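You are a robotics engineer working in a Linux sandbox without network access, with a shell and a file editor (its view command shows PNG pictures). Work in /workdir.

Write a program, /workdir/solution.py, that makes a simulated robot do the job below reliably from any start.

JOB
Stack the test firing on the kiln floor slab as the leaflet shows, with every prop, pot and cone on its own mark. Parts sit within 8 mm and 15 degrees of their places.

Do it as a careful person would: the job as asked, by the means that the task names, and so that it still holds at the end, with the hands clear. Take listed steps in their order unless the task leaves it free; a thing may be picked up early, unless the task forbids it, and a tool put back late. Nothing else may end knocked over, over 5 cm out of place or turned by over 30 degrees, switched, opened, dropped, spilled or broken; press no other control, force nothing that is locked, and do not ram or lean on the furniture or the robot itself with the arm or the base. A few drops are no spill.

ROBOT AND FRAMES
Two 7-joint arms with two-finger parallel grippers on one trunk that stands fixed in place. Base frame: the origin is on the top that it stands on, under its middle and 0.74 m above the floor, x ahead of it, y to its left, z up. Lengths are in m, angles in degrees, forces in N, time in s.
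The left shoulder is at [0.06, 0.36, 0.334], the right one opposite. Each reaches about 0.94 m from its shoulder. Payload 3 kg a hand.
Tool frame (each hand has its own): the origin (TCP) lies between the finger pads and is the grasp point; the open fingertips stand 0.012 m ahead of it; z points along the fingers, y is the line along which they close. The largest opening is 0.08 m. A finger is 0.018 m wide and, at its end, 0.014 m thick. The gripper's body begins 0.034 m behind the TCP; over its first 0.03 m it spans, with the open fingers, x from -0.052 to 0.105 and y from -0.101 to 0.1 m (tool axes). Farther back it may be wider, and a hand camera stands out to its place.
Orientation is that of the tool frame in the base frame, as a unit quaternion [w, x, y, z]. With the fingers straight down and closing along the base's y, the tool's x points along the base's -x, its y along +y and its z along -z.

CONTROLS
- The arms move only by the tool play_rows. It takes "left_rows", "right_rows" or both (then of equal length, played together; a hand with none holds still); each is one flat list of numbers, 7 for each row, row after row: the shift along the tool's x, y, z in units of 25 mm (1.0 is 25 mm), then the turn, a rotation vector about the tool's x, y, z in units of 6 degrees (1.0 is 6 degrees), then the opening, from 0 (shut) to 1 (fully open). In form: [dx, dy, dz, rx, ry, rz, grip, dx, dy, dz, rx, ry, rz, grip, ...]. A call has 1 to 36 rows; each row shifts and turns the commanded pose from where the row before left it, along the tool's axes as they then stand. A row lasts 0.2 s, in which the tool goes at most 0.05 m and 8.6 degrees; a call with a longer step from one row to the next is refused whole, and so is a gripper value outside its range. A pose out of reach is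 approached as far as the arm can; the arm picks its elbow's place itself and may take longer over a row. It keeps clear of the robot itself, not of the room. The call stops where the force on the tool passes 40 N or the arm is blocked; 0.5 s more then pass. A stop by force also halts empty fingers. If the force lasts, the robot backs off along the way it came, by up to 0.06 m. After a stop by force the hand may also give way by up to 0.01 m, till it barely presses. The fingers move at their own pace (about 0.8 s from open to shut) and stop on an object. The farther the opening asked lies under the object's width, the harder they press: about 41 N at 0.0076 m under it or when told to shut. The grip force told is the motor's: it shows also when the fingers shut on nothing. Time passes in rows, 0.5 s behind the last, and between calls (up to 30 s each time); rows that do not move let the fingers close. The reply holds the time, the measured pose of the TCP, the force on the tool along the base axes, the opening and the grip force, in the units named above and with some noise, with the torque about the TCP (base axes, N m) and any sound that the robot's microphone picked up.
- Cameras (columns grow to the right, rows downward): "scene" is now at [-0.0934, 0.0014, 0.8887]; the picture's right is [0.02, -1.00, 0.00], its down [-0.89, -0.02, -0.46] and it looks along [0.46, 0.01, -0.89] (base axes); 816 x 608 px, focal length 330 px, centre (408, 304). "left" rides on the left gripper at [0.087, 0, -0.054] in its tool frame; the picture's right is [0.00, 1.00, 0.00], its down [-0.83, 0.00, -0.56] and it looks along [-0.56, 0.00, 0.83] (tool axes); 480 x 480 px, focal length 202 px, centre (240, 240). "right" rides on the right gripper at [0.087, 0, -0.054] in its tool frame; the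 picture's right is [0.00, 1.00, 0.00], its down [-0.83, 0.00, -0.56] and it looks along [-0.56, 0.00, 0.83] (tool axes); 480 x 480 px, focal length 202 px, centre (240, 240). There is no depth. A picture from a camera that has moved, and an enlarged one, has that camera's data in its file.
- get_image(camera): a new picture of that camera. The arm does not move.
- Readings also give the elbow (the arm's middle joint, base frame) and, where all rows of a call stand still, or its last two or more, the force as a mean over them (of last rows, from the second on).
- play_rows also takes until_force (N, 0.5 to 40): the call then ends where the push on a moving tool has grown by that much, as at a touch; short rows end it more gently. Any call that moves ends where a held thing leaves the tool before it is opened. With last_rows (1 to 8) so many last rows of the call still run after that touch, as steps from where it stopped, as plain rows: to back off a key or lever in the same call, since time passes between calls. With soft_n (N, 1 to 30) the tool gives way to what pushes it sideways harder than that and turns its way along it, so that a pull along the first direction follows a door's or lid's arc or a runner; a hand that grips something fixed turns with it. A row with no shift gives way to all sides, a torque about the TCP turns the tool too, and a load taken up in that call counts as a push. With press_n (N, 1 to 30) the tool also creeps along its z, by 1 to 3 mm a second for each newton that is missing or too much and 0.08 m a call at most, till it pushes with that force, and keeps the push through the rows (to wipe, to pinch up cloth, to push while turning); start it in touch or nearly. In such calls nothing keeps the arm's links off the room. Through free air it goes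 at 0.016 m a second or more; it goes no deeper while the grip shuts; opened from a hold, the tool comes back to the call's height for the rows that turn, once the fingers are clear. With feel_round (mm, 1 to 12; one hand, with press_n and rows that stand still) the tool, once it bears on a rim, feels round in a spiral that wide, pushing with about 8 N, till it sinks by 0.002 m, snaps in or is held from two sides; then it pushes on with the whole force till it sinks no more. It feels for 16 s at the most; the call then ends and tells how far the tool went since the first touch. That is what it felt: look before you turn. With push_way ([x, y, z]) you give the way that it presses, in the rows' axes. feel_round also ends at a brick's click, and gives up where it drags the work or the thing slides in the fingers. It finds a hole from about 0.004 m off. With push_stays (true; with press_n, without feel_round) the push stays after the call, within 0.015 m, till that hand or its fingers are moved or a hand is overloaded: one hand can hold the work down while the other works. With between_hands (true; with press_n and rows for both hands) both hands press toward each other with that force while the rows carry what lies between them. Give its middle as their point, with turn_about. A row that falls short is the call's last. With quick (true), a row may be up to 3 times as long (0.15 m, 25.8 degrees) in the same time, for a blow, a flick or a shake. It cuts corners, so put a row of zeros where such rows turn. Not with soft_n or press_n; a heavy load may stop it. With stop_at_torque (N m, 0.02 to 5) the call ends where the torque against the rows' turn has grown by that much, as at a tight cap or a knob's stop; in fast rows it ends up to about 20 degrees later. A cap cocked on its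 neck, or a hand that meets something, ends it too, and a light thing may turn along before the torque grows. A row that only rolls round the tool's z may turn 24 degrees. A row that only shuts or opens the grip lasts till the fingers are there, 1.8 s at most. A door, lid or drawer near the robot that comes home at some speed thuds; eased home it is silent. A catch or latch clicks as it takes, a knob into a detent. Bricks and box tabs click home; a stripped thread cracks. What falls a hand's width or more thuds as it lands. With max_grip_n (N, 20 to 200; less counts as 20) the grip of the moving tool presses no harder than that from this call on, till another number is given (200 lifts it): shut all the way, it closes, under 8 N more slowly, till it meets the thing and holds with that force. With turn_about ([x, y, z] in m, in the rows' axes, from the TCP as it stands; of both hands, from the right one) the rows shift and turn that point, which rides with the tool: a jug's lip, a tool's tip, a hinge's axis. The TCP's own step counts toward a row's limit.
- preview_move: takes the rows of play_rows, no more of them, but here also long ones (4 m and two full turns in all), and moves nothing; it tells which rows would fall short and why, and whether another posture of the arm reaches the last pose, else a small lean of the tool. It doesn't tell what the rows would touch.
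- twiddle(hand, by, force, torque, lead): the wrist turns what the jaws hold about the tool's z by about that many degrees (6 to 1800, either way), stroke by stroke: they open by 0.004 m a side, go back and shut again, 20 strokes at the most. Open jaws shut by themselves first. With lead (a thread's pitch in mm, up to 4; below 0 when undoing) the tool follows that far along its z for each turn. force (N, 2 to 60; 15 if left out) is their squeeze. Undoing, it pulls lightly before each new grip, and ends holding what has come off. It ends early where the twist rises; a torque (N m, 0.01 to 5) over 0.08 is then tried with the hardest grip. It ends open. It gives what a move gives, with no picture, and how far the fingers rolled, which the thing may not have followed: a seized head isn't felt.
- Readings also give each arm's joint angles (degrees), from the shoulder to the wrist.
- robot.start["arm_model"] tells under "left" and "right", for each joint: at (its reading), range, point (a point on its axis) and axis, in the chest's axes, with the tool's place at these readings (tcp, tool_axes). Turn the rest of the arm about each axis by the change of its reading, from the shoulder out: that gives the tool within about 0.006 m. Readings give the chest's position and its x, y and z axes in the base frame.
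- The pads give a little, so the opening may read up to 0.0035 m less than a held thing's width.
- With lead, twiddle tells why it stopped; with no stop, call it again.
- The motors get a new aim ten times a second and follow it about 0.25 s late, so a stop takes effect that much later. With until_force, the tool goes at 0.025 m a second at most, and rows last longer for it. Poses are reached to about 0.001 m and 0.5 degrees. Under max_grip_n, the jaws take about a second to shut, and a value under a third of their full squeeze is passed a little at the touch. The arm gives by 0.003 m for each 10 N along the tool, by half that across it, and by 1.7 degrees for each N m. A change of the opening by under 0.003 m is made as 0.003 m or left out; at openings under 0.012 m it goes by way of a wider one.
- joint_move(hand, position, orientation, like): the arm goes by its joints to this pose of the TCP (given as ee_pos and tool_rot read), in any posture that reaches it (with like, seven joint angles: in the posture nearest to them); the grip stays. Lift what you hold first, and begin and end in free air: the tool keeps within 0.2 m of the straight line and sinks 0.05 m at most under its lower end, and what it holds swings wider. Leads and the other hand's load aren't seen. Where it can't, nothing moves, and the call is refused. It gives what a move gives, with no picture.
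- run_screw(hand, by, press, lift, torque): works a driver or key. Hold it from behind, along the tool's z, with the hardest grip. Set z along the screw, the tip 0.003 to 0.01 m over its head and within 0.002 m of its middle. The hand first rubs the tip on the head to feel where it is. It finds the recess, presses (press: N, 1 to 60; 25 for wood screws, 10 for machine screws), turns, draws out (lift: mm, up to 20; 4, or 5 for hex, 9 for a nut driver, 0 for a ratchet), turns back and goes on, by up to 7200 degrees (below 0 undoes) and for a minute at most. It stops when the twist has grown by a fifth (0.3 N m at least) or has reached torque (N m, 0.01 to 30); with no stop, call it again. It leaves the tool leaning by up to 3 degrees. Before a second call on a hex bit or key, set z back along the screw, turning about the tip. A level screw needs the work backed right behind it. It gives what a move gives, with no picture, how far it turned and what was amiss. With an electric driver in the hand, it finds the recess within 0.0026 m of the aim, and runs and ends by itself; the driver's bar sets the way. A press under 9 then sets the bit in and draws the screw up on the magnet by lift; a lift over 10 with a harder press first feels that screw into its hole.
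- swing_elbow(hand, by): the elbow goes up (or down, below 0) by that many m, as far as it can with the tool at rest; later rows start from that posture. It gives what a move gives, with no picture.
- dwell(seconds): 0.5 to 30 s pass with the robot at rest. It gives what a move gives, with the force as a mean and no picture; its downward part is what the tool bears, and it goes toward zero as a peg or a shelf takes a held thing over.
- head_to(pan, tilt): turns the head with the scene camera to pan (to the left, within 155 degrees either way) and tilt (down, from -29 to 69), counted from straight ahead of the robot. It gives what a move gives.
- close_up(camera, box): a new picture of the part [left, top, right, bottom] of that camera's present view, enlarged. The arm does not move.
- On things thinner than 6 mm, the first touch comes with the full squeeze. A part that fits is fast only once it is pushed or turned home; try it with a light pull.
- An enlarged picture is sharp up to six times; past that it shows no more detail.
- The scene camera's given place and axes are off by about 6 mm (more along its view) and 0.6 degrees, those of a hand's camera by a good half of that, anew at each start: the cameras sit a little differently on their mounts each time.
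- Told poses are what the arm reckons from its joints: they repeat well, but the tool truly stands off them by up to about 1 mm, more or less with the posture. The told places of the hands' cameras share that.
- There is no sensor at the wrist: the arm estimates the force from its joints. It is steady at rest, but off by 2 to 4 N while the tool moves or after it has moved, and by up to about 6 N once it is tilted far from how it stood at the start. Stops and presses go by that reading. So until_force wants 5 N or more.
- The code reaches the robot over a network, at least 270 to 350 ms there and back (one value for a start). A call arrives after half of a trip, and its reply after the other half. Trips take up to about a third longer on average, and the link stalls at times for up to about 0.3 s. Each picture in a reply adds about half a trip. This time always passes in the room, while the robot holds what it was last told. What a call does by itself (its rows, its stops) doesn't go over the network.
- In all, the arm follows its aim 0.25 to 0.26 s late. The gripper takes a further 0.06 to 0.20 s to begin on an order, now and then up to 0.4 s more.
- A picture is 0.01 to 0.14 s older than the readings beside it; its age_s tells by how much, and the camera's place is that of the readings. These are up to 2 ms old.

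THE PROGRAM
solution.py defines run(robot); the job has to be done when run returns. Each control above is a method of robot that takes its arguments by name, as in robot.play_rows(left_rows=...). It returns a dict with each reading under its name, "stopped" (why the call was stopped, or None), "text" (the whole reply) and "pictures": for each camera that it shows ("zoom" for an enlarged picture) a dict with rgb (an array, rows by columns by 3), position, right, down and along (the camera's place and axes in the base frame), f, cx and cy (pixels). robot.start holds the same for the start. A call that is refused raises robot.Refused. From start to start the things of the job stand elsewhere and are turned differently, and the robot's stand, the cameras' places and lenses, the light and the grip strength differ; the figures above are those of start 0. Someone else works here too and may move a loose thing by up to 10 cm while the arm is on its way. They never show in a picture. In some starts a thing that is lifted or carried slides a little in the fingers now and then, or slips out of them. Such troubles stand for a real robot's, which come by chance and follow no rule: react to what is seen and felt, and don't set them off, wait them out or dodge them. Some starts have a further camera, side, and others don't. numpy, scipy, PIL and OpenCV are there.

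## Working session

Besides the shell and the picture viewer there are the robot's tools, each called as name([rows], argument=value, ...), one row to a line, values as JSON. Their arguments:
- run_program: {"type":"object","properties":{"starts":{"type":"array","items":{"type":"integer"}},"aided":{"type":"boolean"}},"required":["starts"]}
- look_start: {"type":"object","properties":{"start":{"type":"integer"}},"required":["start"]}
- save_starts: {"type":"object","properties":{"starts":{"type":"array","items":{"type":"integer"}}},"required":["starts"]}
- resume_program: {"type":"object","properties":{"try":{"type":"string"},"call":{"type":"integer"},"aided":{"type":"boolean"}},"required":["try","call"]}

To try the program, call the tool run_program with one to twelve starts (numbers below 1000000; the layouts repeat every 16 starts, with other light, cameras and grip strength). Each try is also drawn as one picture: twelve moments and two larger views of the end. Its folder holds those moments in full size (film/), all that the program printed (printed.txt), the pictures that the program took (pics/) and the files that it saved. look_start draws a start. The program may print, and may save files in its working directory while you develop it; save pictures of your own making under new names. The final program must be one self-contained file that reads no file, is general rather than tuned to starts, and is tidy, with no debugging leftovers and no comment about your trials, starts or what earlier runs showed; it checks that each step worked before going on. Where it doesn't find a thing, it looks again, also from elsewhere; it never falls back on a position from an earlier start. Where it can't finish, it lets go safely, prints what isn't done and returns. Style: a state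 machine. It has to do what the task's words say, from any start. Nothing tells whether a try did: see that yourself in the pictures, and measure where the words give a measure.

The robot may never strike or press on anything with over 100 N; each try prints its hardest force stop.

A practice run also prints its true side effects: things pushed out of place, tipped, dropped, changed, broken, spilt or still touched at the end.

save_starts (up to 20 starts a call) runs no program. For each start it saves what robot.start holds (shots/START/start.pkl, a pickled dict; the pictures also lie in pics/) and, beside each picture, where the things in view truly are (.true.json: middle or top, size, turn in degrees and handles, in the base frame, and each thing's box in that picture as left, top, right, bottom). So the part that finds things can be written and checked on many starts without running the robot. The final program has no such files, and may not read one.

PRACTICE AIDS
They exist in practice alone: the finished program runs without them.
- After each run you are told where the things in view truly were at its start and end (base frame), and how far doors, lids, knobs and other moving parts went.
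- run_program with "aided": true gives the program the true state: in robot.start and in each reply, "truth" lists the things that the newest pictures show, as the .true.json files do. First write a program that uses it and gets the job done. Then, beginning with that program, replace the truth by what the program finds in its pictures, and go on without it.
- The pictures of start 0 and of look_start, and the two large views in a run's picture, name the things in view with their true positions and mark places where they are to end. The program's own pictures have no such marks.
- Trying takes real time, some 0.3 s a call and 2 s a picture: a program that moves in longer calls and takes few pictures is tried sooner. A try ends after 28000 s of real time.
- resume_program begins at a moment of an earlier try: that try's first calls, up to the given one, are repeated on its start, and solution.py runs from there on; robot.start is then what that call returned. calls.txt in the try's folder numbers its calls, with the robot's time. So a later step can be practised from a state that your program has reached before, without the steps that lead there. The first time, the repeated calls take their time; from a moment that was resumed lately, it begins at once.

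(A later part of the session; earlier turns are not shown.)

```bash
cd /workdir && cat src/4_arms*
```

```text
# ---------------------------------------------------------------- arms

DOWN = np.diag([-1.0, 1.0, -1.0])
UPPER_ARM, FOREARM, WRIST = np.array([[0.0825, 0, 0.316], [-0.0825, 0, 0.384], [-0.088, 0, 0.207]])
# The joints are kept in these ranges, clear of their stops and of the stretched elbow and wrist.
JOINT_LOW, JOINT_HIGH = np.array([[-110, -80, -90, 45, -150, 14, -200], [110, 88, 90, 167, 150, 168, 110]], float)
HAND_FOCAL, HAND_PIXELS = 202, 480
PARKING = (0.535, 0.5, 0.42)

Hand = namedtuple("Hand", "body fingers skin")


class Setback(Exception):
    """A step did not work out; the job recovers from it and tries again."""


@lru_cache(maxsize=None)
def hand_model(opening_mm):
    """The gripper in its tool frame, each part drawn out backward over the way it comes in."""
    def part(points):
        return Solid(np.vstack([points, points - [0, 0, 65]]) * MM)

    def across(section, half):
        return part(np.array([[x, y, z] for x, z in section for y in (-half, half)], float))

    body = [across([(-21, -34), (21, -34), (-32, -100), (32, -100)], 102),
            across([(99, -53), (115, -73), (76, -68), (25, -90)], 17),
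            across([(-55, -49), (-20, -49)], 17),
            across([(-48, -100), (48, -100)], 48)]
    fingers = [Solid(np.array([[x, side * (opening_mm / 2 + y), z] for y, z in section for x in (-9, 9)]) * MM)
               for side in (-1, 1) for section in ([(0, 12), (14.5, 12), (14.5, -34), (0, -34)],
                                                   [(14.5, -6), (26.5, -25), (26.5, -34), (10, -34)])]
    skin = np.vstack([solid.ribs(0.01) for solid in fingers] + [solid.ribs(0.025) for solid in body])
    return Hand(body, fingers, skin)


class Link:
    """The robot and its latest readings."""

    def __init__(self, robot):
        self.robot, self.readings = robot, dict(robot.start)

    def call(self, control, **arguments):
        try:
            reply = getattr(self.robot, control)(**arguments)
        except self.robot.Refused as refusal:
            raise Setback(f"{control} was refused ({refusal})") from refusal
        self.readings.update(reply)
        return reply


class Arm:
    """One arm with its gripper and camera."""

    def __init__(self, link, name):
        self.link, self.name = link, name
        self.side = 1 if name == "left" else -1
        self.signs = np.where(np.arange(7) % 2, 1, -self.side)
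        self.shoulder = np.add(link.readings["chest position"], link.readings["arm_model"][name]["point"][0])
        self.camera = Camera()
        self.offsets = []
        self.grip = 1.0

    @property
    def tool(self):
        w, *vector = self.link.readings[self.name + "_tool_rot"]
        return pose(self.link.readings[self.name + "_ee_pos"], Rotation.from_quat([*vector, w]).as_matrix())

    @property
    def joints(self):
        return np.array(self.link.readings[self.name + "_joint angles"])

    @property
    def width(self):
        return self.link.readings[self.name + "_width"]

    def is_at(self, target):
        return length(apply(self.tool - target, 0.1 * np.eye(3))).max() < 4 * MM

    def forward(self, joints):
        """The elbow's and the wrist's place and the tool's pose at these joint angles."""
        turns = [turn(Y if k % 2 else Z, joints[..., k] * self.signs[k]) for k in range(7)]
        upper = turns[0] @ turns[1] @ turns[2]
        hand = upper @ turns[3] @ turns[4] @ turns[5]
        elbow = self.shoulder + upper @ UPPER_ARM
        wrist = elbow + upper @ turns[3] @ FOREARM
        return elbow, wrist, pose(wrist + hand @ WRIST, hand @ turns[6])

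    def posture(self, tools):
        """The joint angles for these tool poses, with the elbow straight up."""
        along, closing = tools[..., :3, 2], tools[..., :3, 1]
        flange = tools[..., :3, 3] - WRIST[2] * along - self.shoulder
        upper, fore = length(UPPER_ARM), length(FOREARM)
        forearm = unit(flange * [1, 1, 0]) - 0.3 * Z
        for _ in range(8):
            wrist = flange + WRIST[0] * unit(forearm - dot(forearm, along)[..., None] * along)
            span = np.clip(length(wrist), fore - upper + MM, fore + upper - MM)
            corner = np.degrees(np.arccos((upper ** 2 + span ** 2 - fore ** 2) / (2 * upper * span)))
            lean = angle(wrist, Z) - angle(UPPER_ARM, Z) - corner
            bend = angle(UPPER_ARM, FOREARM) + np.degrees(np.arccos((span ** 2 - upper ** 2 - fore ** 2) / (2 * upper * fore)))
            axes = turn(Z, heading(wrist)) @ turn(Y, lean + bend)
            forearm = axes[..., 2]
        hinge = unit(np.cross(forearm, along))
        twist = np.degrees(np.arctan2(-dot(hinge, axes[..., 0]), dot(hinge, axes[..., 1])))
        roll = np.degrees(np.arctan2(-dot(closing, np.cross(hinge, along)), dot(closing, hinge)))
        joints = np.stack([heading(wrist), lean, 0 * lean, bend, twist, angle(forearm, along), roll], -1) * self.signs
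        return wrap(joints, (JOINT_LOW + JOINT_HIGH) / 2)

    def strain(self, joints, tools):
        """A cost that grows near the ends of the joints' ranges; infinite where the pose isn't reached."""
        spare = np.minimum(joints - JOINT_LOW, JOINT_HIGH - joints)
        reached = (spare > 0).all(-1) & (distance(self.forward(joints)[2], tools) < 2 * MM)
        return np.where(reached, 0.3 * (np.clip(1 - spare / 15, 0, 1) ** 2).sum(-1), np.inf)

    @cached_property
    def column(self):
        solid = Solid(np.vstack([circle(self.shoulder * [1, 1, share], 0.085)[::6, :3] for share in (0, 1.2)]))
        return Obstacle(solid, solid.corners, 0.02)

    def station(self, place):
        """The pose at a place, mirrored for the right arm, in which the camera overlooks the table."""
        return pose(np.multiply(place, (1, self.side, 1)), DOWN @ turn(Y, 20))

    @cached_property
    def parked(self):
        """This arm, when parked, as obstacles for the other."""
        elbow, wrist, tool = self.forward(self.posture(self.station(PARKING)))
        solids = [Solid(padded(np.array(ends), 0.08)) for ends in ((self.shoulder, elbow), (elbow, wrist))]
        solids.append(Solid(np.vstack([apply(tool, hand_model(80).skin), padded(wrist[None], 0.08)])))
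        return [Obstacle(solid, solid.corners, 0.03) for solid in solids] + [self.column]

    def crowding(self, joints, tools, opening, obstacles, load=np.empty((0, 3))):
        """For each posture, a cost that grows near the table and the obstacles; infinite within their margins."""
        hand = hand_model(round(opening / MM))
        points = apply(tools, np.vstack([hand.skin, load]))
        low, high = points.min(1), points.max(1)
        elbow, wrist, _ = self.forward(joints)
        flange = tools[:, :3, 3] - WRIST[2] * tools[:, :3, 2]
        links = np.concatenate([np.linspace(elbow, wrist, 9, axis=1), np.linspace(wrist, flange, 3, axis=1)], 1)
        rooms = [low[:, 2] - 1.5 * MM]
        for solid, skin, margin in obstacles:
            room = solid.gap(links).min(1) - 0.08
            limit = max(margin, 0) + 0.02
            close = ((low < solid.high + limit) & (high > solid.low - limit)).all(1)
            if close.any():
                local = apply(inverse(tools[close]), skin)
                room[close] = np.min([room[close], solid.least_gap(points[close], limit)]
                                     + [part.least_gap(local, limit) for part in hand.body + hand.fingers], 0)
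            rooms.append(room - margin)
        rooms, softness = np.transpose(rooms), np.minimum([0] + [one.margin for one in obstacles], 0)
        return np.where(rooms > 0, 1.5 * np.maximum(1 - (rooms + softness) / 0.015, 0) ** 2, np.inf).sum(1)

    def play(self, steps, **options):
        rows = [float(value) for step in steps for value in (*step, self.grip)]
        return self.link.call("play_rows", **{self.name + "_rows": rows}, **options)["stopped"]

    def open(self, opening):
        self.grip = min(opening / 0.08, 1.0)
        self.play(np.zeros((2, 6)))

    def shut(self, force):
        self.grip = 0.0
        self.play(np.zeros((2, 6)), max_grip_n=force)

    def glide(self, target, step=0.015, **options):
        """Moves the tool straight to a pose, by so much in each row; tells whether it got there."""
        change = inverse(self.tool) @ target
        spin = Rotation.from_matrix(change[:3, :3]).as_rotvec(degrees=True)
        count = int(np.clip(np.ceil(max(length(change[:3, 3]) / step, length(spin) / 4)), 1, 34))
        shifts = turn(unit(spin), -length(spin) * np.arange(count) / count) @ change[:3, 3]
        steps = [[*shift / count / 0.025, *spin / count / 6] for shift in shifts]
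        stopped = self.play(steps + [[0] * 6], **options)
        if stopped or distance(self.tool, target) > 1.2 * MM: note("glide", stopped, (self.tool - target)[:3, 3] / MM)  #D
        return not stopped and distance(self.tool, target) < 4 * MM

    def shortfall(self):
        return Setback(self.link.readings["stopped"] or f"the {self.name} hand did not get to its aim")

    def move(self, target, step=0.015):
        if not self.glide(target, step):
            raise self.shortfall()

    def swing_to(self, joints):
        """Moves by the joints, which keeps the elbow where it was planned; if refused, follows the same way by rows."""
        target = self.forward(joints)[2]
        *vector, w = Rotation.from_matrix(target[:3, :3]).as_quat().tolist()
        try:
            stopped = self.link.call("joint_move", hand=self.name, position=target[:3, 3].tolist(),
                                     orientation=[w, *vector], like=joints.tolist())["stopped"]
        except Setback:
            note("REFUSED", joints, self.joints)  #D
            stopped = not all(map(self.glide, self.forward(spaced(self.joints, joints, 25)[1:])[2]))
        if stopped or np.abs(self.joints - joints).max() > 3: note("swing", stopped, joints, self.joints)  #D
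        if stopped or distance(self.tool, target) > 0.01:
            raise self.shortfall()

    def enlarge(self, left, top, size):
        box = [int(left), int(top), int(left + size), int(top + size)]
        picture = self.link.call("close_up", camera=self.name, box=box)["pictures"]["zoom"]
        self.offsets.append((told_pose(picture) @ inverse(CAMERA_ON_TOOL) - self.tool)[:3, 3])
        self.camera.offset = np.median(self.offsets, 0)
        return picture

    def look(self, points):
        """An enlarged view that takes in these points."""
        local = apply(inverse(self.tool @ CAMERA_ON_TOOL @ self.camera.mount), points)
        pixels = np.clip(local[:, :2] / np.maximum(local[:, 2:], 0.01) * HAND_FOCAL + HAND_PIXELS / 2, 0, HAND_PIXELS)
        size = int(np.clip(np.ptp(pixels, axis=0).max(), HAND_PIXELS / 6, HAND_PIXELS))
        left, top = np.clip((pixels.min(0) + pixels.max(0) - size) / 2, 0, HAND_PIXELS - size).astype(int)
        return View(self.enlarge(left, top, size), self.camera, self.width)

    def overview(self):
        """A wide view in fine detail, put together from four enlargements."""
        self.open(0.08)
        tiles = [self.enlarge(left, top, 160) for top in (0, 156) for left in (82, 238)]
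        return View(stitch(tiles), self.camera, self.width)
```

```bash
cd /workdir && cat src/5_planner*
```

```text
# ---------------------------------------------------------------- planning

PAD_CENTRE = 3.3 * MM
STAND_OFF = pose(-0.065 * Z)
LIFT = 0.045
HEADINGS = np.arange(0, 360, 15)
PITCHES = (0, -15, 15, -30, 30, -38, 38, -45, 45, -52, 52)
# Heights above the foot, in mm, at which the pads take a round part; the best comes first.
GRIP_HEIGHTS = {"blue": (25, 30, 15), "green": (18.7, 24), "yellow": (21, 26, 14), "red": (32, 35, 17),
                "prop": (43, 17, 50, 10), **{colour: (22.5, 25) for colour, _ in CONE_HOLES}}
# How far the hand may lean when it sets a part on its mark.
MARK_PITCH = {"holder": 15, **{colour: 0 for colour, _ in CONE_HOLES}}

Grip = namedtuple("Grip", "point closing width opening cost")
Transfer = namedtuple("Transfer", "arm thing grip grasp goal mark pitch cost")
Route = namedtuple("Route", "start joints")


def cheapest(ways):
    return min(filter(None, ways), key=lambda way: way.cost, default=None)


def grips(thing):
    """Where the fingers can take a thing as it lies, in the thing's own frame."""
    shape, up = thing.shape, thing.pose[2, :3]
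    spokes = turn(Z, HEADINGS) @ X
    if thing.kind == "shelf":
        # One finger goes into the hole and the other to the rim.
        return [Grip(0.0465 * out + Z * z * MM, sign * out, 0.059, 0.069, cost)
                for out in spokes for sign in (-1, 1) for z, cost in ((-3.3, 0), (6.5, 3))]
    if thing.kind == "holder":
        # The highest grip keeps the fingertips above a board that lies close by.
        flat = [Grip(np.array([0, y, np.copysign(z, up[2] + 0.7)]) * MM, sign * X, 0.028, 0.038, abs(y) / 30 + cost)
                for y in (0, -15, 15, -32, 32) for z, cost in ((3.7, 0), (6.5, 2), (11.8, 4)) for sign in (-1, 1)]
        edgewise = [Grip((y * Y + x * up[0] * X) * MM, sign * Z, 0.016, 0.026, x / 5)
                    for y in (-38, 0, 38) for x in (5, 11, 16) for sign in (-1, 1)]
        return [grip for grip in flat + edgewise if abs(grip.closing @ up) < 0.6]
    lying = abs(up[2]) < 0.7
    closings = [sign * unit(np.cross(Z, up)) for sign in (-1, 1)] if lying else spokes
    found = []
    for (rank, height), above, play in product(enumerate(GRIP_HEIGHTS[thing.kind]), (0, 4, 8) if lying else (0,), (10, 5)):
        z = height * MM - shape.height / 2
        width = 2 * shape.radius_at(z + np.arange(-8, 9) * MM).max()
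        found += [Grip(Z * z + above * MM * unit(up * [1, 1, 0]), closing, width, 2 * shape.radius + play * MM,
                       1.2 * rank + (above / 6) ** 2 + 2 * (play < 10)) for closing in closings]
    return found


def quarter_turns(thing, rotation):
    """How many quarter turns about the fingers' axis it takes to set a thing upright."""
    up = rotation[2]
    if up[2] > 0.7 or (thing.kind == "prop" and up[2] < -0.7):
        return 0
    return 1 if (up[2] > -0.7 if thing.shape.round else abs(up[1]) > 0.7) else 2


def at_rest(thing, rotation):
    """The nearest rotation in which a thing can be put down."""
    up = rotation[2]
    if thing.shape.round and abs(up[2]) < 0.7:
        wanted = unit(up * [1, 1, 0]) + Z * np.tan(np.radians(thing.shape.lean))
    else:
        axis = 2 if thing.shape.round else np.abs(up).argmax()
        wanted = np.eye(3)[axis] * np.sign(up[axis])
    return swing(rotation @ wanted, Z) @ rotation


class Planner:
    """Chooses grasps, places to put things down, and paths."""

    def __init__(self, table, arms):
        self.table, self.arms = table, arms

    def costs(self, arm, thing, tools, opening):
        """What speaks against each tool pose for taking or leaving a thing; infinite if it can't be used."""
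        joints = arm.posture(tools)
        costs = arm.strain(joints, tools)
        for nearby in (tools @ STAND_OFF, shifted(tools, 2 * LIFT * Z)):
            other = arm.posture(nearby)
            costs += arm.strain(other, nearby) + np.where(np.abs(other - joints).max(1) > 45, np.inf, 0)
        usable = np.isfinite(costs) & (tools[:, 2, 2] < -0.3)
        if usable.any():
            obstacles, eyes = self.surroundings(arm, thing), (tools[usable] @ CAMERA_ON_TOOL)[:, :3, 3]
            costs[usable] += (arm.crowding(joints[usable], tools[usable], opening, obstacles)
                              + sum(one.solid.hides(tools[usable, :3, 3], eyes) for one in obstacles))
        return np.where(usable, costs, np.inf)

    def picks(self, thing):
        """The usable ways to take a thing, cheapest first."""
        found = {}
        options = grips(thing)
        for arm, opening in product(self.arms, {grip.opening for grip in options}):
            choices = list(product([grip for grip in options if grip.opening == opening], PITCHES))
            closing = np.array([grip.closing for grip, _ in choices]) @ thing.pose[:3, :3].T
            up = (thing.pose[:3, :3] @ at_rest(thing, thing.pose[:3, :3]).T)[:, 2] if not quarter_turns(thing, thing.pose) else Z
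            sideways = unit(np.cross(closing, -up))
            rotations = np.stack([sideways, closing, np.cross(sideways, closing)], -1) @ turn(Y, [pitch for _, pitch in choices])
            tools = pose(apply(thing.pose, np.array([grip.point for grip, _ in choices])), rotations) @ pose(-PAD_CENTRE * Z)
            skin = apply(inverse(tools), thing.skin)
            clear = np.min([part.least_gap(skin, 0.01) for part in hand_model(0).body], 0) > 2 * MM
            costs = np.full(len(tools), np.inf)
            costs[clear] = self.costs(arm, thing, tools[clear], opening)
            costs += np.abs(arm.posture(tools) - arm.joints).sum(1) / 1000
            for (grip, pitch), tool, cost in zip(choices, tools, costs):
                cost += grip.cost + (pitch / 30) ** 2
                spun = thing.shape.round and abs(thing.pose[2, 2]) >= 0.7
                key = (arm, pitch, opening, *grip.point, *(() if spun else grip.closing))
                if cost < (found[key].cost if key in found else np.inf):
                    found[key] = Transfer(arm, thing, grip, inverse(thing.pose) @ tool, None, None, pitch, cost)
        return sorted(found.values(), key=lambda pick: pick.cost)

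    def releases(self, pick, goals):
        """The usable ways to leave a thing that was taken in this way at one of the goals, cheapest first."""
        costs = pick.cost + self.costs(pick.arm, pick.thing, shifted(goals @ pick.grasp, 2 * MM * Z), pick.grip.opening)
        return [pick._replace(cost=costs[k], goal=goals[k]) for k in np.argsort(costs) if np.isfinite(costs[k])]

    def onto_mark(self, pick, mark):
        """The best way to bring a thing that was taken in this way onto a mark, or None."""
        thing, goal = pick.thing, self.table.goal(mark)
        rotations = turn(Z, HEADINGS) @ at_rest(thing, thing.pose[:3, :3]) if thing.shape.round else goal[None, :3, :3]
        placed = Thing(thing.kind, goal)
        if any(overlap(placed, other, 1 * MM) for other in self.table.loose(thing, *self.table.seated())):
            return None
        return cheapest(self.releases(pick._replace(mark=mark), pose(goal[:3, 3], rotations)))

    def spots(self, thing, avoid=None):
        """Flat, free places between the things on the table, the roomiest first."""
        table, reach = self.table, max(thing.shape.radius, thing.shape.height / 2)
        solids = [solid for solid in table.blockers(thing) if solid.high[2] > 0.012]
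        top = Solid(np.vstack([one.skin for one in (table.slab, *table.boards)] + [table.leaflet.solid.corners]))
        places = table.places(top, 0.02, thing)
        ring = circle(Z, reach + 0.015)[:, :3]
        flat = np.ptp(table.level((places[:, None] + ring).reshape(-1, 3), thing).reshape(len(places), -1), axis=1) < 2 * MM
        room = np.min([solid.gap(places + 5 * MM * Z) for solid in solids], 0)
        handy = np.min([np.abs(length((places - arm.shoulder)[:, :2]) - 0.5) for arm in self.arms], 0)
        usable = flat & (places[:, 2] < 0.012) & (room > reach + 0.02)
        if avoid is not None:
            usable &= length((places - avoid)[:, :2]) > 0.13
        chosen = []
        for place in places[usable][np.argsort((0.2 * handy - room)[usable])]:
            if len(chosen) < 8 and all(length(place - other) > 0.045 for other in chosen):
                chosen.append(place)
        return np.reshape(chosen, (-1, 3))

    def onto_spots(self, pick, rotation, spots):
        """The usable ways to put a thing down on a free spot, resting as in this rotation."""
        thing = pick.thing
        if thing is self.table.shelf:
            spots = self.table.shelf_home[None, :3, 3] - Z * thing.shape.height / 2
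        rotation = at_rest(thing, rotation)
        goals = pose(spots[:, None] + Z * thing.shape.rest_height(rotation), turn(Z, HEADINGS[::2]) @ rotation)
        return self.releases(pick._replace(mark=None), goals.reshape(-1, 4, 4)) if len(spots) else []

    def stagings(self, thing, picks, turns, avoid=None):
        """Unlike ways to a free spot that bring a thing so many quarter turns (0 or 1) nearer to upright."""
        rotation, spots = thing.pose[:3, :3], self.spots(thing, avoid)
        turned = ((pick, rotation @ turn(pick.grip.closing, by)) for pick in picks for by in {90 * turns, -90 * turns})
        ways = (self.onto_spots(pick, after, spots) for pick, after in turned
                if quarter_turns(thing, after) == quarter_turns(thing, rotation) - turns)
        chosen = []
        for way in sorted((way for some in islice(filter(None, ways), 8) for way in some), key=lambda way: way.cost):
            if all(distance(way.goal, other.goal) > 0.1 or thing.shape.twist(way.goal, other.goal) > 50 for other in chosen):
                chosen.append(way)
        return chosen

    def plan(self, thing, mark, detours=1):
        """The next transfer on a thing's way to a mark: onto it, or to a spot where it can be taken better."""
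        picks, start = self.picks(thing), thing.pose
        fallen = quarter_turns(thing, start) > 0
        best = None
        for pick in [] if fallen else picks:
            if abs(pick.pitch) <= MARK_PITCH.get(thing.kind, 30) and (best is None or pick.cost < best.cost):
                best = cheapest([best, self.onto_mark(pick, mark)])

        def with_onward(way, detours_left):
            thing.put(way.goal)
            onward = self.plan(thing, mark, detours_left)
            thing.put(start)
            return onward and way._replace(cost=way.cost + onward.cost)

        for turns in [1] * fallen + [0] * detours:
            if best is None:
                ways = (with_onward(way, detours - (turns == 0)) for way in self.stagings(thing, picks, turns)[:8])
                best = cheapest(islice(filter(None, ways), 3))
        return best

    def aside(self, thing, avoid):
        """A transfer that takes a thing, or what lies on it, well away from a pose; or None."""
        thing = self.table.topmost(thing)
        return cheapest(self.stagings(thing, self.picks(thing), 0, avoid[:3, 3]))

    def next_transfer(self, mark):
        """What to move next so that a mark is filled: its part, or something that is in the way."""
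        table, spares = self.table, self.table.spares(mark)
        strays = [thing for thing in table.strays() if thing is not spares[0]]
        neighbours = sorted(table.loose(spares[0], *table.seated()), key=lambda other: distance(other.pose, spares[0].pose))
        ways = chain((self.aside(thing, table.slab.pose) for thing in strays),
                     (self.plan(thing, mark) if table.topmost(thing) is thing else self.aside(thing, thing.pose) for thing in spares),
                     (self.aside(other, spares[0].pose) for other in neighbours if distance(other.pose, spares[0].pose) < 0.12))
        return next(filter(None, ways), None)

    def delivery(self, held, origin):
        """The way to leave a thing as it now sits in the hand: at its goal, else on a free spot or where it was."""
        way = self.onto_mark(held, held.mark) if held.mark else cheapest(self.releases(held, held.goal[None]))
        if way:
            return way._replace(goal=way.goal if held.mark else held.goal)
        ways = self.onto_spots(held, held.goal[:3, :3], self.spots(held.thing))
        return cheapest(ways or self.releases(held._replace(mark=None), origin[None]))

    def vantage(self, arm, frame, yaw, pitch, away):
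        """A free tool pose, near this yaw from a frame's own, from which the camera sees its origin clear of the fingers."""
        yaws = heading(frame[:3, 0]) + yaw + np.array(sorted(range(-60, 61, 10), key=abs))
        choices = grid((away, away + 0.07), (pitch, pitch / 3), yaws)
        sight = choices[:, :1] * (turn(Y, -12) @ Z) + CAMERA_ON_TOOL[:3, 3]
        tools = pose(frame[:3, 3], turn(Z, choices[:, 2]) @ DOWN @ turn(Y, choices[:, 1])) @ pose(-sight)
        joints = arm.posture(tools)
        free = (arm.strain(joints, tools) < 0.2) & (arm.crowding(joints, tools, 0.08, self.surroundings(arm)) == 0)
        if not free.any():
            raise Setback(f"the {arm.name} hand has no room to look at the slab")
        return tools[free.argmax()]

    def other(self, arm):
        return self.arms[arm is self.arms[0]]

    def surroundings(self, arm, *but):
        return self.table.obstacles(*but) + self.other(arm).parked + [arm.column]

    def route(self, arm, target, held=None):
        """The lowest clear way to a pose: straight up, across by the joints, and straight down."""
        obstacles = self.surroundings(arm, held)
        load = apply(inverse(arm.tool), np.vstack([held.skin, held.skin - 0.012 * Z])) if held else np.empty((0, 3))
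        best, least = None, np.inf
        for floor in (0.0, 0.12, 0.15, 0.18, 0.21, 0.25, 0.3, 0.36, 0.42):
            start, end = (shifted(frame, Z * max(floor - frame[2, 3], 0)) for frame in (arm.tool, target))
            first, last = arm.joints + wrap(arm.posture(start) - arm.posture(arm.tool)), arm.posture(end)
            if not np.isfinite(arm.strain(last, end)):
                continue
            joints = np.linspace(first, last, 2 + int(np.abs(last - first).max() / 5 + distance(start, end) / 0.012))
            cost = arm.crowding(joints, arm.forward(joints)[2], arm.width, obstacles, load).max()
            if cost < 0.7 * least:
                legs = 1 + int(np.abs(last - first)[:6].max() / 70)
                best, least = Route(start, np.linspace(first, last, legs + 1)[1:]), cost
            if least == 0:
                break
        note("route", arm.name, best and best.start[2, 3], least)  #D
        if best is None:
            raise Setback(f"no clear way was found for the {arm.name} arm")
        return best
```

```bash
cd /workdir && cat src/6_job.py src/7_dev.py
```

```text
# ---------------------------------------------------------------- the job

# Where the left hand surveys from; the right hand's places are mirrored. Each further search takes the next pair.
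STATIONS = [(PARKING, (0.535, 0.15, 0.42)), ((0.4, 0.38, 0.4), (0.37, 0.05, 0.38)), ((0.66, 0.36, 0.37), (0.65, 0.08, 0.36))]
EMPTY = 2 * MM
MOST_SETBACKS = 14
MOST_SEARCHES = 2 * len(STATIONS)
MOST_STEPS = 400


class State(Enum):
    RISE = auto()
    SURVEY = auto()
    CALIBRATE = auto()
    TAKE_STOCK = auto()
    CHOOSE = auto()
    APPROACH = auto()
    GRASP = auto()
    CARRY = auto()
    SET_DOWN = auto()
    CHECK = auto()
    INSPECT = auto()
    RECOVER = auto()
    FINISH = auto()
    DONE = auto()


class Job:
    """The state machine. Each state is the method of its name, which returns the next state."""

    def __init__(self, robot):
        link = Link(robot)
        self.arms = [Arm(link, "left"), Arm(link, "right")]
        self.table = Table()
        self.planner = Planner(self.table, self.arms)
        self.views = []
        self.calibrated = False
        self.transfer = None
        self.origin = None      # where the thing in the hand was taken from; None while the hands are empty
        self.inspected = MARKS  # the marks that were open at the last inspection; None after a setback
        self.unfound, self.redone = [], []
        self.searches = self.setbacks = 0

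    def run(self):
        state, steps = State.RISE, 0
        while state is not State.DONE:
            steps += 1
            if steps > MOST_STEPS or self.setbacks > MOST_SETBACKS:
                state = State.FINISH
            enter(self, state)  #D
            try:
                state = getattr(self, state.name.lower())()
            except Setback as setback:
                print(f"Setback: {setback}")
                note("SETBACK", setback)  #D
                self.setbacks += 1
                state = State.RECOVER

    # ---- states

    def rise(self):
        """Lifts the hands above anything that may stand on the table."""
        for arm in self.arms:
            arm.move(shifted(arm.tool, (PARKING[2] - arm.tool[2, 3]) * Z), 0.025)
        return State.SURVEY

    def survey(self):
        """Takes views of the whole table, and finds in them what the arms must keep clear of."""
        self.views = []
        for arm in sorted(self.arms, key=lambda arm: arm.tool[2, 3]):
            for station in STATIONS[self.searches % len(STATIONS)][::-1]:
                self.travel(arm, arm.station(station))
                self.views.append(arm.overview())
        if self.calibrated:
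            return State.TAKE_STOCK
        if self.table.seek(self.table.slab, self.views, WORKSPACE) and self.table.find_leaflet(self.views):
            return State.CALIBRATE
        self.searches += 1
        return State.SURVEY if self.searches < MOST_SEARCHES else State.FINISH

    def calibrate(self):
        """Finds how each hand's camera sits, from near and far views of the slab's rings."""
        table, slab = self.table, self.table.slab
        for arm in self.arms:
            views = []
            for yaw, pitch in ((-70, 0), (0, 20), (70, 0)):
                self.travel(arm, self.planner.vantage(arm, slab.pose, yaw, pitch, 0.235))
                views.append(arm.look(padded(slab.skin, 0.012)))
            frame = calibrate(views + [view for view in self.views if view.camera is arm.camera], slab.pose)
            if frame is None:
                raise Setback(f"the {arm.name} camera's views of the slab disagree")
            slab.put(frame)
        self.views = [view.renewed() for view in self.views]
        table.find_leaflet(self.views)
        table.find_cloth(self.views)
        self.calibrated = True
        return State.TAKE_STOCK

    def take_stock(self):
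        """Finds the parts; while one is missing, it is looked for from the other stations."""
        self.table.take_stock(self.views, everywhere=self.searches > 0)
        self.views, self.unfound = [], self.table.missing()
        self.searches = self.searches + 1 if self.unfound else 0
        return State.SURVEY if self.searches % len(STATIONS) else State.CHOOSE

    def choose(self):
        """Plans the next transfer for the first of the leaflet's steps that is still open."""
        table, marks = self.table, self.table.open_marks()
        if marks != self.inspected and (not marks or marks[0].kind == "shelf"):
            return State.INSPECT
        if not marks:
            return State.FINISH
        if any(thing not in self.unfound for thing in table.missing()):
            return State.SURVEY
        mark = marks[0]
        if table.slab.pose is None or not table.spares(mark):
            return State.SURVEY if self.searches < MOST_SEARCHES else State.FINISH
        self.transfer, self.searches = self.planner.next_transfer(mark), 0
        note("transfer", self.transfer)  #D
        if self.transfer is None:
            raise Setback(f"no way was found to bring the {NAMES[mark.kind]} to its mark")
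        return State.APPROACH

    def approach(self):
        """Brings the open hand over the thing, and checks that all is as planned."""
        table, (arm, thing, grip, grasp) = self.table, self.transfer[:4]
        planned, marks = thing.pose, table.open_marks()
        arm.open(grip.opening)
        self.travel(arm, planned @ grasp @ STAND_OFF)
        if not self.look_over(arm, thing):
            return State.SURVEY
        usable = np.isfinite(self.planner.costs(arm, thing, (thing.pose @ grasp)[None], grip.opening)[0])
        moved = length(apply(planned, thing.shape.skin) - thing.skin).max()
        unchanged = moved < 0.012 and table.missing() == self.unfound and table.open_marks() == marks
        return State.GRASP if usable and unchanged else State.CHOOSE

    def grasp(self):
        """Takes the thing, lifts it, and measures how it sits in the fingers."""
        arm, thing, grip, grasp = self.transfer[:4]
        hover = thing.pose @ grasp @ STAND_OFF
        if not arm.is_at(hover):
            arm.move(hover)
        if not arm.glide(thing.pose @ grasp, 5 * MM, until_force=10):
            arm.glide(hover)
            raise Setback(f"the hand met something on its way to the {NAMES[thing.kind]}")
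        arm.shut(200 if thing is self.table.shelf else 20)
        note("width", arm.width / MM, grip.width / MM)  #D
        if abs(arm.width + 1.5 * MM - grip.width) > min(7 * MM, 0.4 * grip.width):
            self.let_go()
            raise Setback(f"the fingers did not close on the {NAMES[thing.kind]}")
        self.origin = thing.pose
        arm.move(shifted(arm.tool, LIFT * Z), 0.01)
        self.measure_held()
        return State.CARRY

    def carry(self):
        """Brings the thing over its goal, or over a free spot if it can't be left there as it is held."""
        way = self.planner.delivery(self.transfer, self.origin)
        note("delivery", way)  #D
        if way is None:
            raise Setback(f"no way was found to put the {NAMES[self.transfer.thing.kind]} down")
        self.transfer = way
        self.travel(way.arm, shifted(way.goal @ way.grasp, LIFT * Z), way.thing)
        return State.SET_DOWN

    def set_down(self):
        """Lowers the thing by sight and by touch, and lets go once it is down."""
        arm, thing, mark = self.transfer.arm, self.transfer.thing, self.transfer.mark
        sunk = max(-mark.rise, 0) if mark else 0
        self.measure_held()
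        self.measure_goal()
        for attempt, nudge in enumerate((0, 0, 1.5, -1.5, 3, -3) if sunk else (0, 0, 0)):
            if not self.planner.releases(self.transfer, self.transfer.goal[None]):
                arm.move(shifted(arm.tool, LIFT * Z))
                self.measure_held()
                return State.CARRY
            arm.glide(self.release_pose(sunk + 5 * MM), 5 * MM, until_force=8)
            self.measure_held()
            if sunk:
                self.measure_goal()
                arm.glide(self.release_pose(sunk + 2.5 * MM, nudge * MM))
            arm.glide(self.release_pose(0.3 * MM, nudge * MM), 1.5 * MM, until_force=6)
            off = (arm.tool - self.release_pose(0))[:3, 3]
            note("down", off / MM, arm.link.readings[arm.name + "_wrist_force"])  #D
            if length(off[:2]) < 4.5 * MM and off[2] < (sunk / 2 if sunk else (3 + 2 * attempt) * MM):
                self.let_go()
                thing.put(self.transfer.goal)
                return State.CHECK
        raise Setback(f"the {NAMES[thing.kind]} did not go down on its place")

    def check(self):
        """Measures where the thing has ended; if that is not well within its mark, it is placed once more."""
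        arm, thing, mark = self.transfer.arm, self.transfer.thing, self.transfer.mark
        if not self.look_over(arm, thing):
            return State.INSPECT
        if thing in self.table.seated() and mark and not thing.sits_at(self.table.goal(mark), 4 * MM) and thing not in self.redone:
            self.redone.append(thing)
            better = self.planner.plan(thing, mark, detours=0)
            if better:
                self.transfer = better
                return State.APPROACH
        return State.CHOOSE

    def inspect(self):
        """Looks at the stack from two sides: before the shelf covers it, after a setback, and at the end."""
        table, seated = self.table, self.table.seated()
        if seated:
            arm, middle = self.transfer.arm if self.transfer else self.arms[0], shifted(table.slab.pose, 0.06 * Z)
            views = []
            for yaw in (-130, 130):
                self.travel(arm, self.planner.vantage(arm, middle, yaw, -30, 0.25))
                views.append(arm.look(padded(np.vstack([thing.skin for thing in seated]), 0.01)))
            if table.shelf.pose is None:
                table.seek(table.shelf, views, near(middle, 0.1))
            for thing in seated[::-1]:
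                if table.review(table.exposed([thing]), views):
                    table.track(thing, views)
        troubled, self.inspected = self.inspected is None, table.open_marks()
        return State.SURVEY if troubled and self.inspected else State.CHOOSE

    def recover(self):
        """Frees the hands, if possible by putting the held thing back, and then has everything looked at again."""
        if self.origin is not None:
            arm, thing = self.transfer[:2]
            arm.play(np.zeros((5, 6)))
            if arm.width > EMPTY and self.transfer.goal is not self.origin:
                self.transfer = self.transfer._replace(goal=self.origin, mark=None)
                arm.move(shifted(arm.tool, LIFT * Z))
                self.measure_held()
                return State.CARRY
            thing.put(None)
            self.abandon()
        self.inspected = None
        return State.INSPECT

    def finish(self):
        """Clears the hands away and tells what, if anything, is left undone."""
        try:
            if self.origin is not None:
                self.abandon()
            for arm in sorted(self.arms, key=lambda arm: arm.tool[2, 3]):
                self.travel(arm, arm.station(PARKING))
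        except Setback as setback:
            print(f"The hands could not be cleared away: {setback}")
        undone = ", ".join(NAMES[mark.kind] for mark in self.table.open_marks())
        print(f"Not done; not on their marks: {undone}." if undone else "The test firing is stacked.")
        return State.DONE

    # ---- what the states share

    def travel(self, arm, target, held=None):
        """Takes an arm to a pose by a clear way, once the other one is parked."""
        other = self.planner.other(arm)
        for mover, goal, load in ((other, other.station(PARKING), None), (arm, target, held)):
            if not mover.is_at(goal):
                route = self.planner.route(mover, goal, load)
                if not mover.is_at(route.start):
                    mover.move(route.start, 0.025)
                for joints in route.joints:
                    mover.swing_to(joints)
                mover.move(mover.tool if mover.is_at(goal) else goal, 0.025)

    def look_over(self, arm, thing):
        """Measures a thing from close by and checks what stands around it; tells whether it was found."""
        table, wide = self.table, arm.look(padded(thing.skin, 0.13))
        found = table.track(thing, [arm.look(padded(thing.skin, 0.012)), wide])
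        for other in table.review(table.exposed(table.loose(thing)), [wide], within=0.25):
            table.track(other, [arm.look(padded(other.skin, 0.012)), wide])
        return found

    def release_pose(self, above, ahead=0.0):
        return shifted(self.transfer.goal @ self.transfer.grasp, above * Z) @ pose(ahead * X)

    def measure_held(self):
        """Finds the held thing's pose in the hand, where it may have slid."""
        arm, thing, _, grasp = self.transfer[:4]
        if arm.width < EMPTY:
            raise Setback(f"the {NAMES[thing.kind]} slipped out of the fingers")
        thing.put(arm.tool @ inverse(grasp))
        if not self.table.follow(thing, arm.look(padded(thing.skin, 0.01))):
            raise Setback(f"the {NAMES[thing.kind]} is not seen in the hand")
        self.transfer = self.transfer._replace(grasp=inverse(thing.pose) @ arm.tool)

    def measure_goal(self):
        """Finds the mark again from where the hand now stands."""
        table, (arm, thing, _, _, goal, mark) = self.table, self.transfer[:6]
        if mark:
            support = table.support(mark)
            if not table.realign(support, arm.look(padded(support.skin, 8 * MM))):
                raise Setback(f"the {NAMES[support.kind]} is no longer where it was")
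            fresh = table.goal(mark)
            self.transfer = self.transfer._replace(goal=pose(fresh[:3, 3], goal[:3, :3]) if thing.shape.round else fresh)

    def let_go(self):
        arm = self.transfer.arm
        arm.open(max(self.transfer.grip.opening, arm.width + 4 * MM))
        self.origin = None
        arm.move(arm.tool @ STAND_OFF, 0.01)

    def abandon(self):
        """Lowers what the hand still holds till it rests on something, and leaves it there."""
        arm = self.transfer.arm
        if arm.width > EMPTY:
            arm.glide(shifted(arm.tool, (0.014 - arm.tool[2, 3]) * Z), 3 * MM, until_force=7)
            self.let_go()
        self.origin = None


def run(robot):
    Job(robot).run()


import time as _time, pickle as _pickle
_DEV = {"job": None, "log": None, "truth": {}, "calls": 0, "pics": 0, "echo": False}
_KEY = {'slab': 'slab', 'prop': 'prop', 'shelf': 'shelf', 'green': 'green', 'blue': 'blue', 'red': 'red', 'yellow brush': 'yellow', 'holder': 'holder', 'pink': 'pink', 'white': 'white', 'teal': 'teal'}


def _fmt(a):
    if isinstance(a, Sighting):
        return f"<{_fmt(a.pose)} e{a.edges:.2f} c{a.colour:.2f} s{a.seen:.2f}>"
    if isinstance(a, Transfer):
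        return f"<{a.arm.name} {a.thing.kind} cost {a.cost:.1f} pitch {a.pitch} at {_fmt(a.grip.point / MM)} open {a.grip.opening / MM:.0f} goal {_fmt(a.goal)} {'MARK' if a.mark else 'spot'}>"
    if isinstance(a, np.ndarray) and a.shape == (4, 4):
        t = angle(a[:3, 2], Z)
        return f"({a[0, 3] / MM:.1f} {a[1, 3] / MM:.1f} {a[2, 3] / MM:.1f} yaw{heading(a[:3, 0]):.0f} tilt{t:.1f}" + (f"@{heading(a[:3, 2]):.0f})" if t > 3 else ")")
    if isinstance(a, (np.ndarray, list)):
        return "[" + " ".join(f"{x:.1f}" for x in np.ravel(a)) + "]"
    if isinstance(a, (float, np.floating)):
        return f"{a:.2f}"
    return str(a)


def note(*a):
    line = f"{_DEV['job'] and round(_DEV['job'].arms[0].link.readings['t'])} c{_DEV['calls']} p{_DEV['pics']} " + " ".join(map(_fmt, a))
    if _DEV["echo"]:
        print(line)
    elif _DEV["job"]:
        _DEV["log"] = _DEV["log"] or open("log.txt", "w")
        print(line, file=_DEV["log"], flush=True)


def enter(job, state):
    _DEV["job"] = job
    note("==", state.name)
    if job.arms[0].link.readings["t"] > 1700 or job.setbacks > 8:
        job.setbacks = 99
    if state.name in ("CHOOSE", "RECOVER", "TAKE_STOCK", "CARRY"):
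        t = job.table
        _DEV.setdefault("states", []).append(dict(call=_DEV["calls"], state=state.name, poses=[(x.kind, x.pose) for x in (t.slab, *t.parts, *t.boards)],
            fixed=[o and (o.solid.corners, o.skin, o.margin) for o in (t.leaflet, t.cloth, None)], home=t.shelf_home,
            cams=[dict(vars(a.camera)) for a in job.arms], readings={k: v for k, v in job.arms[0].link.readings.items() if k not in ("pictures",)}))
        _pickle.dump(_DEV["states"], open("states.pkl", "wb"))


def error(thing, frame):
    if frame is None or not _DEV["truth"]:
        return ""
    c = [t for t in _DEV["truth"] if next((v for k, v in _KEY.items() if k in t["name"]), None) == thing.kind]
    if not c:
        return "ERR ?"
    t = min(c, key=lambda t: length(frame[:3, 3] - t["centre"]))
    return f"ERR{_fmt((frame[:3, 3] - t['centre']) / MM)} tilt {t.get('tilt', 0)}"


_call = Link.call


def _logged(self, control, **arguments):
    _DEV["calls"] += 1
    reply = _call(self, control, **arguments)
    if control == "close_up":
        _DEV["pics"] += 1
        _DEV.setdefault("widths", {})[_DEV["pics"]] = self.readings[arguments["camera"] + "_width"]
    if reply.get("truth"):
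        names = {t["name"] for t in reply["truth"]}
        _DEV["truth"] = list(reply["truth"]) + [t for t in _DEV["truth"] if t["name"] not in names or "prop" in t["name"]][:60]
    return reply


Link.call = _logged
```

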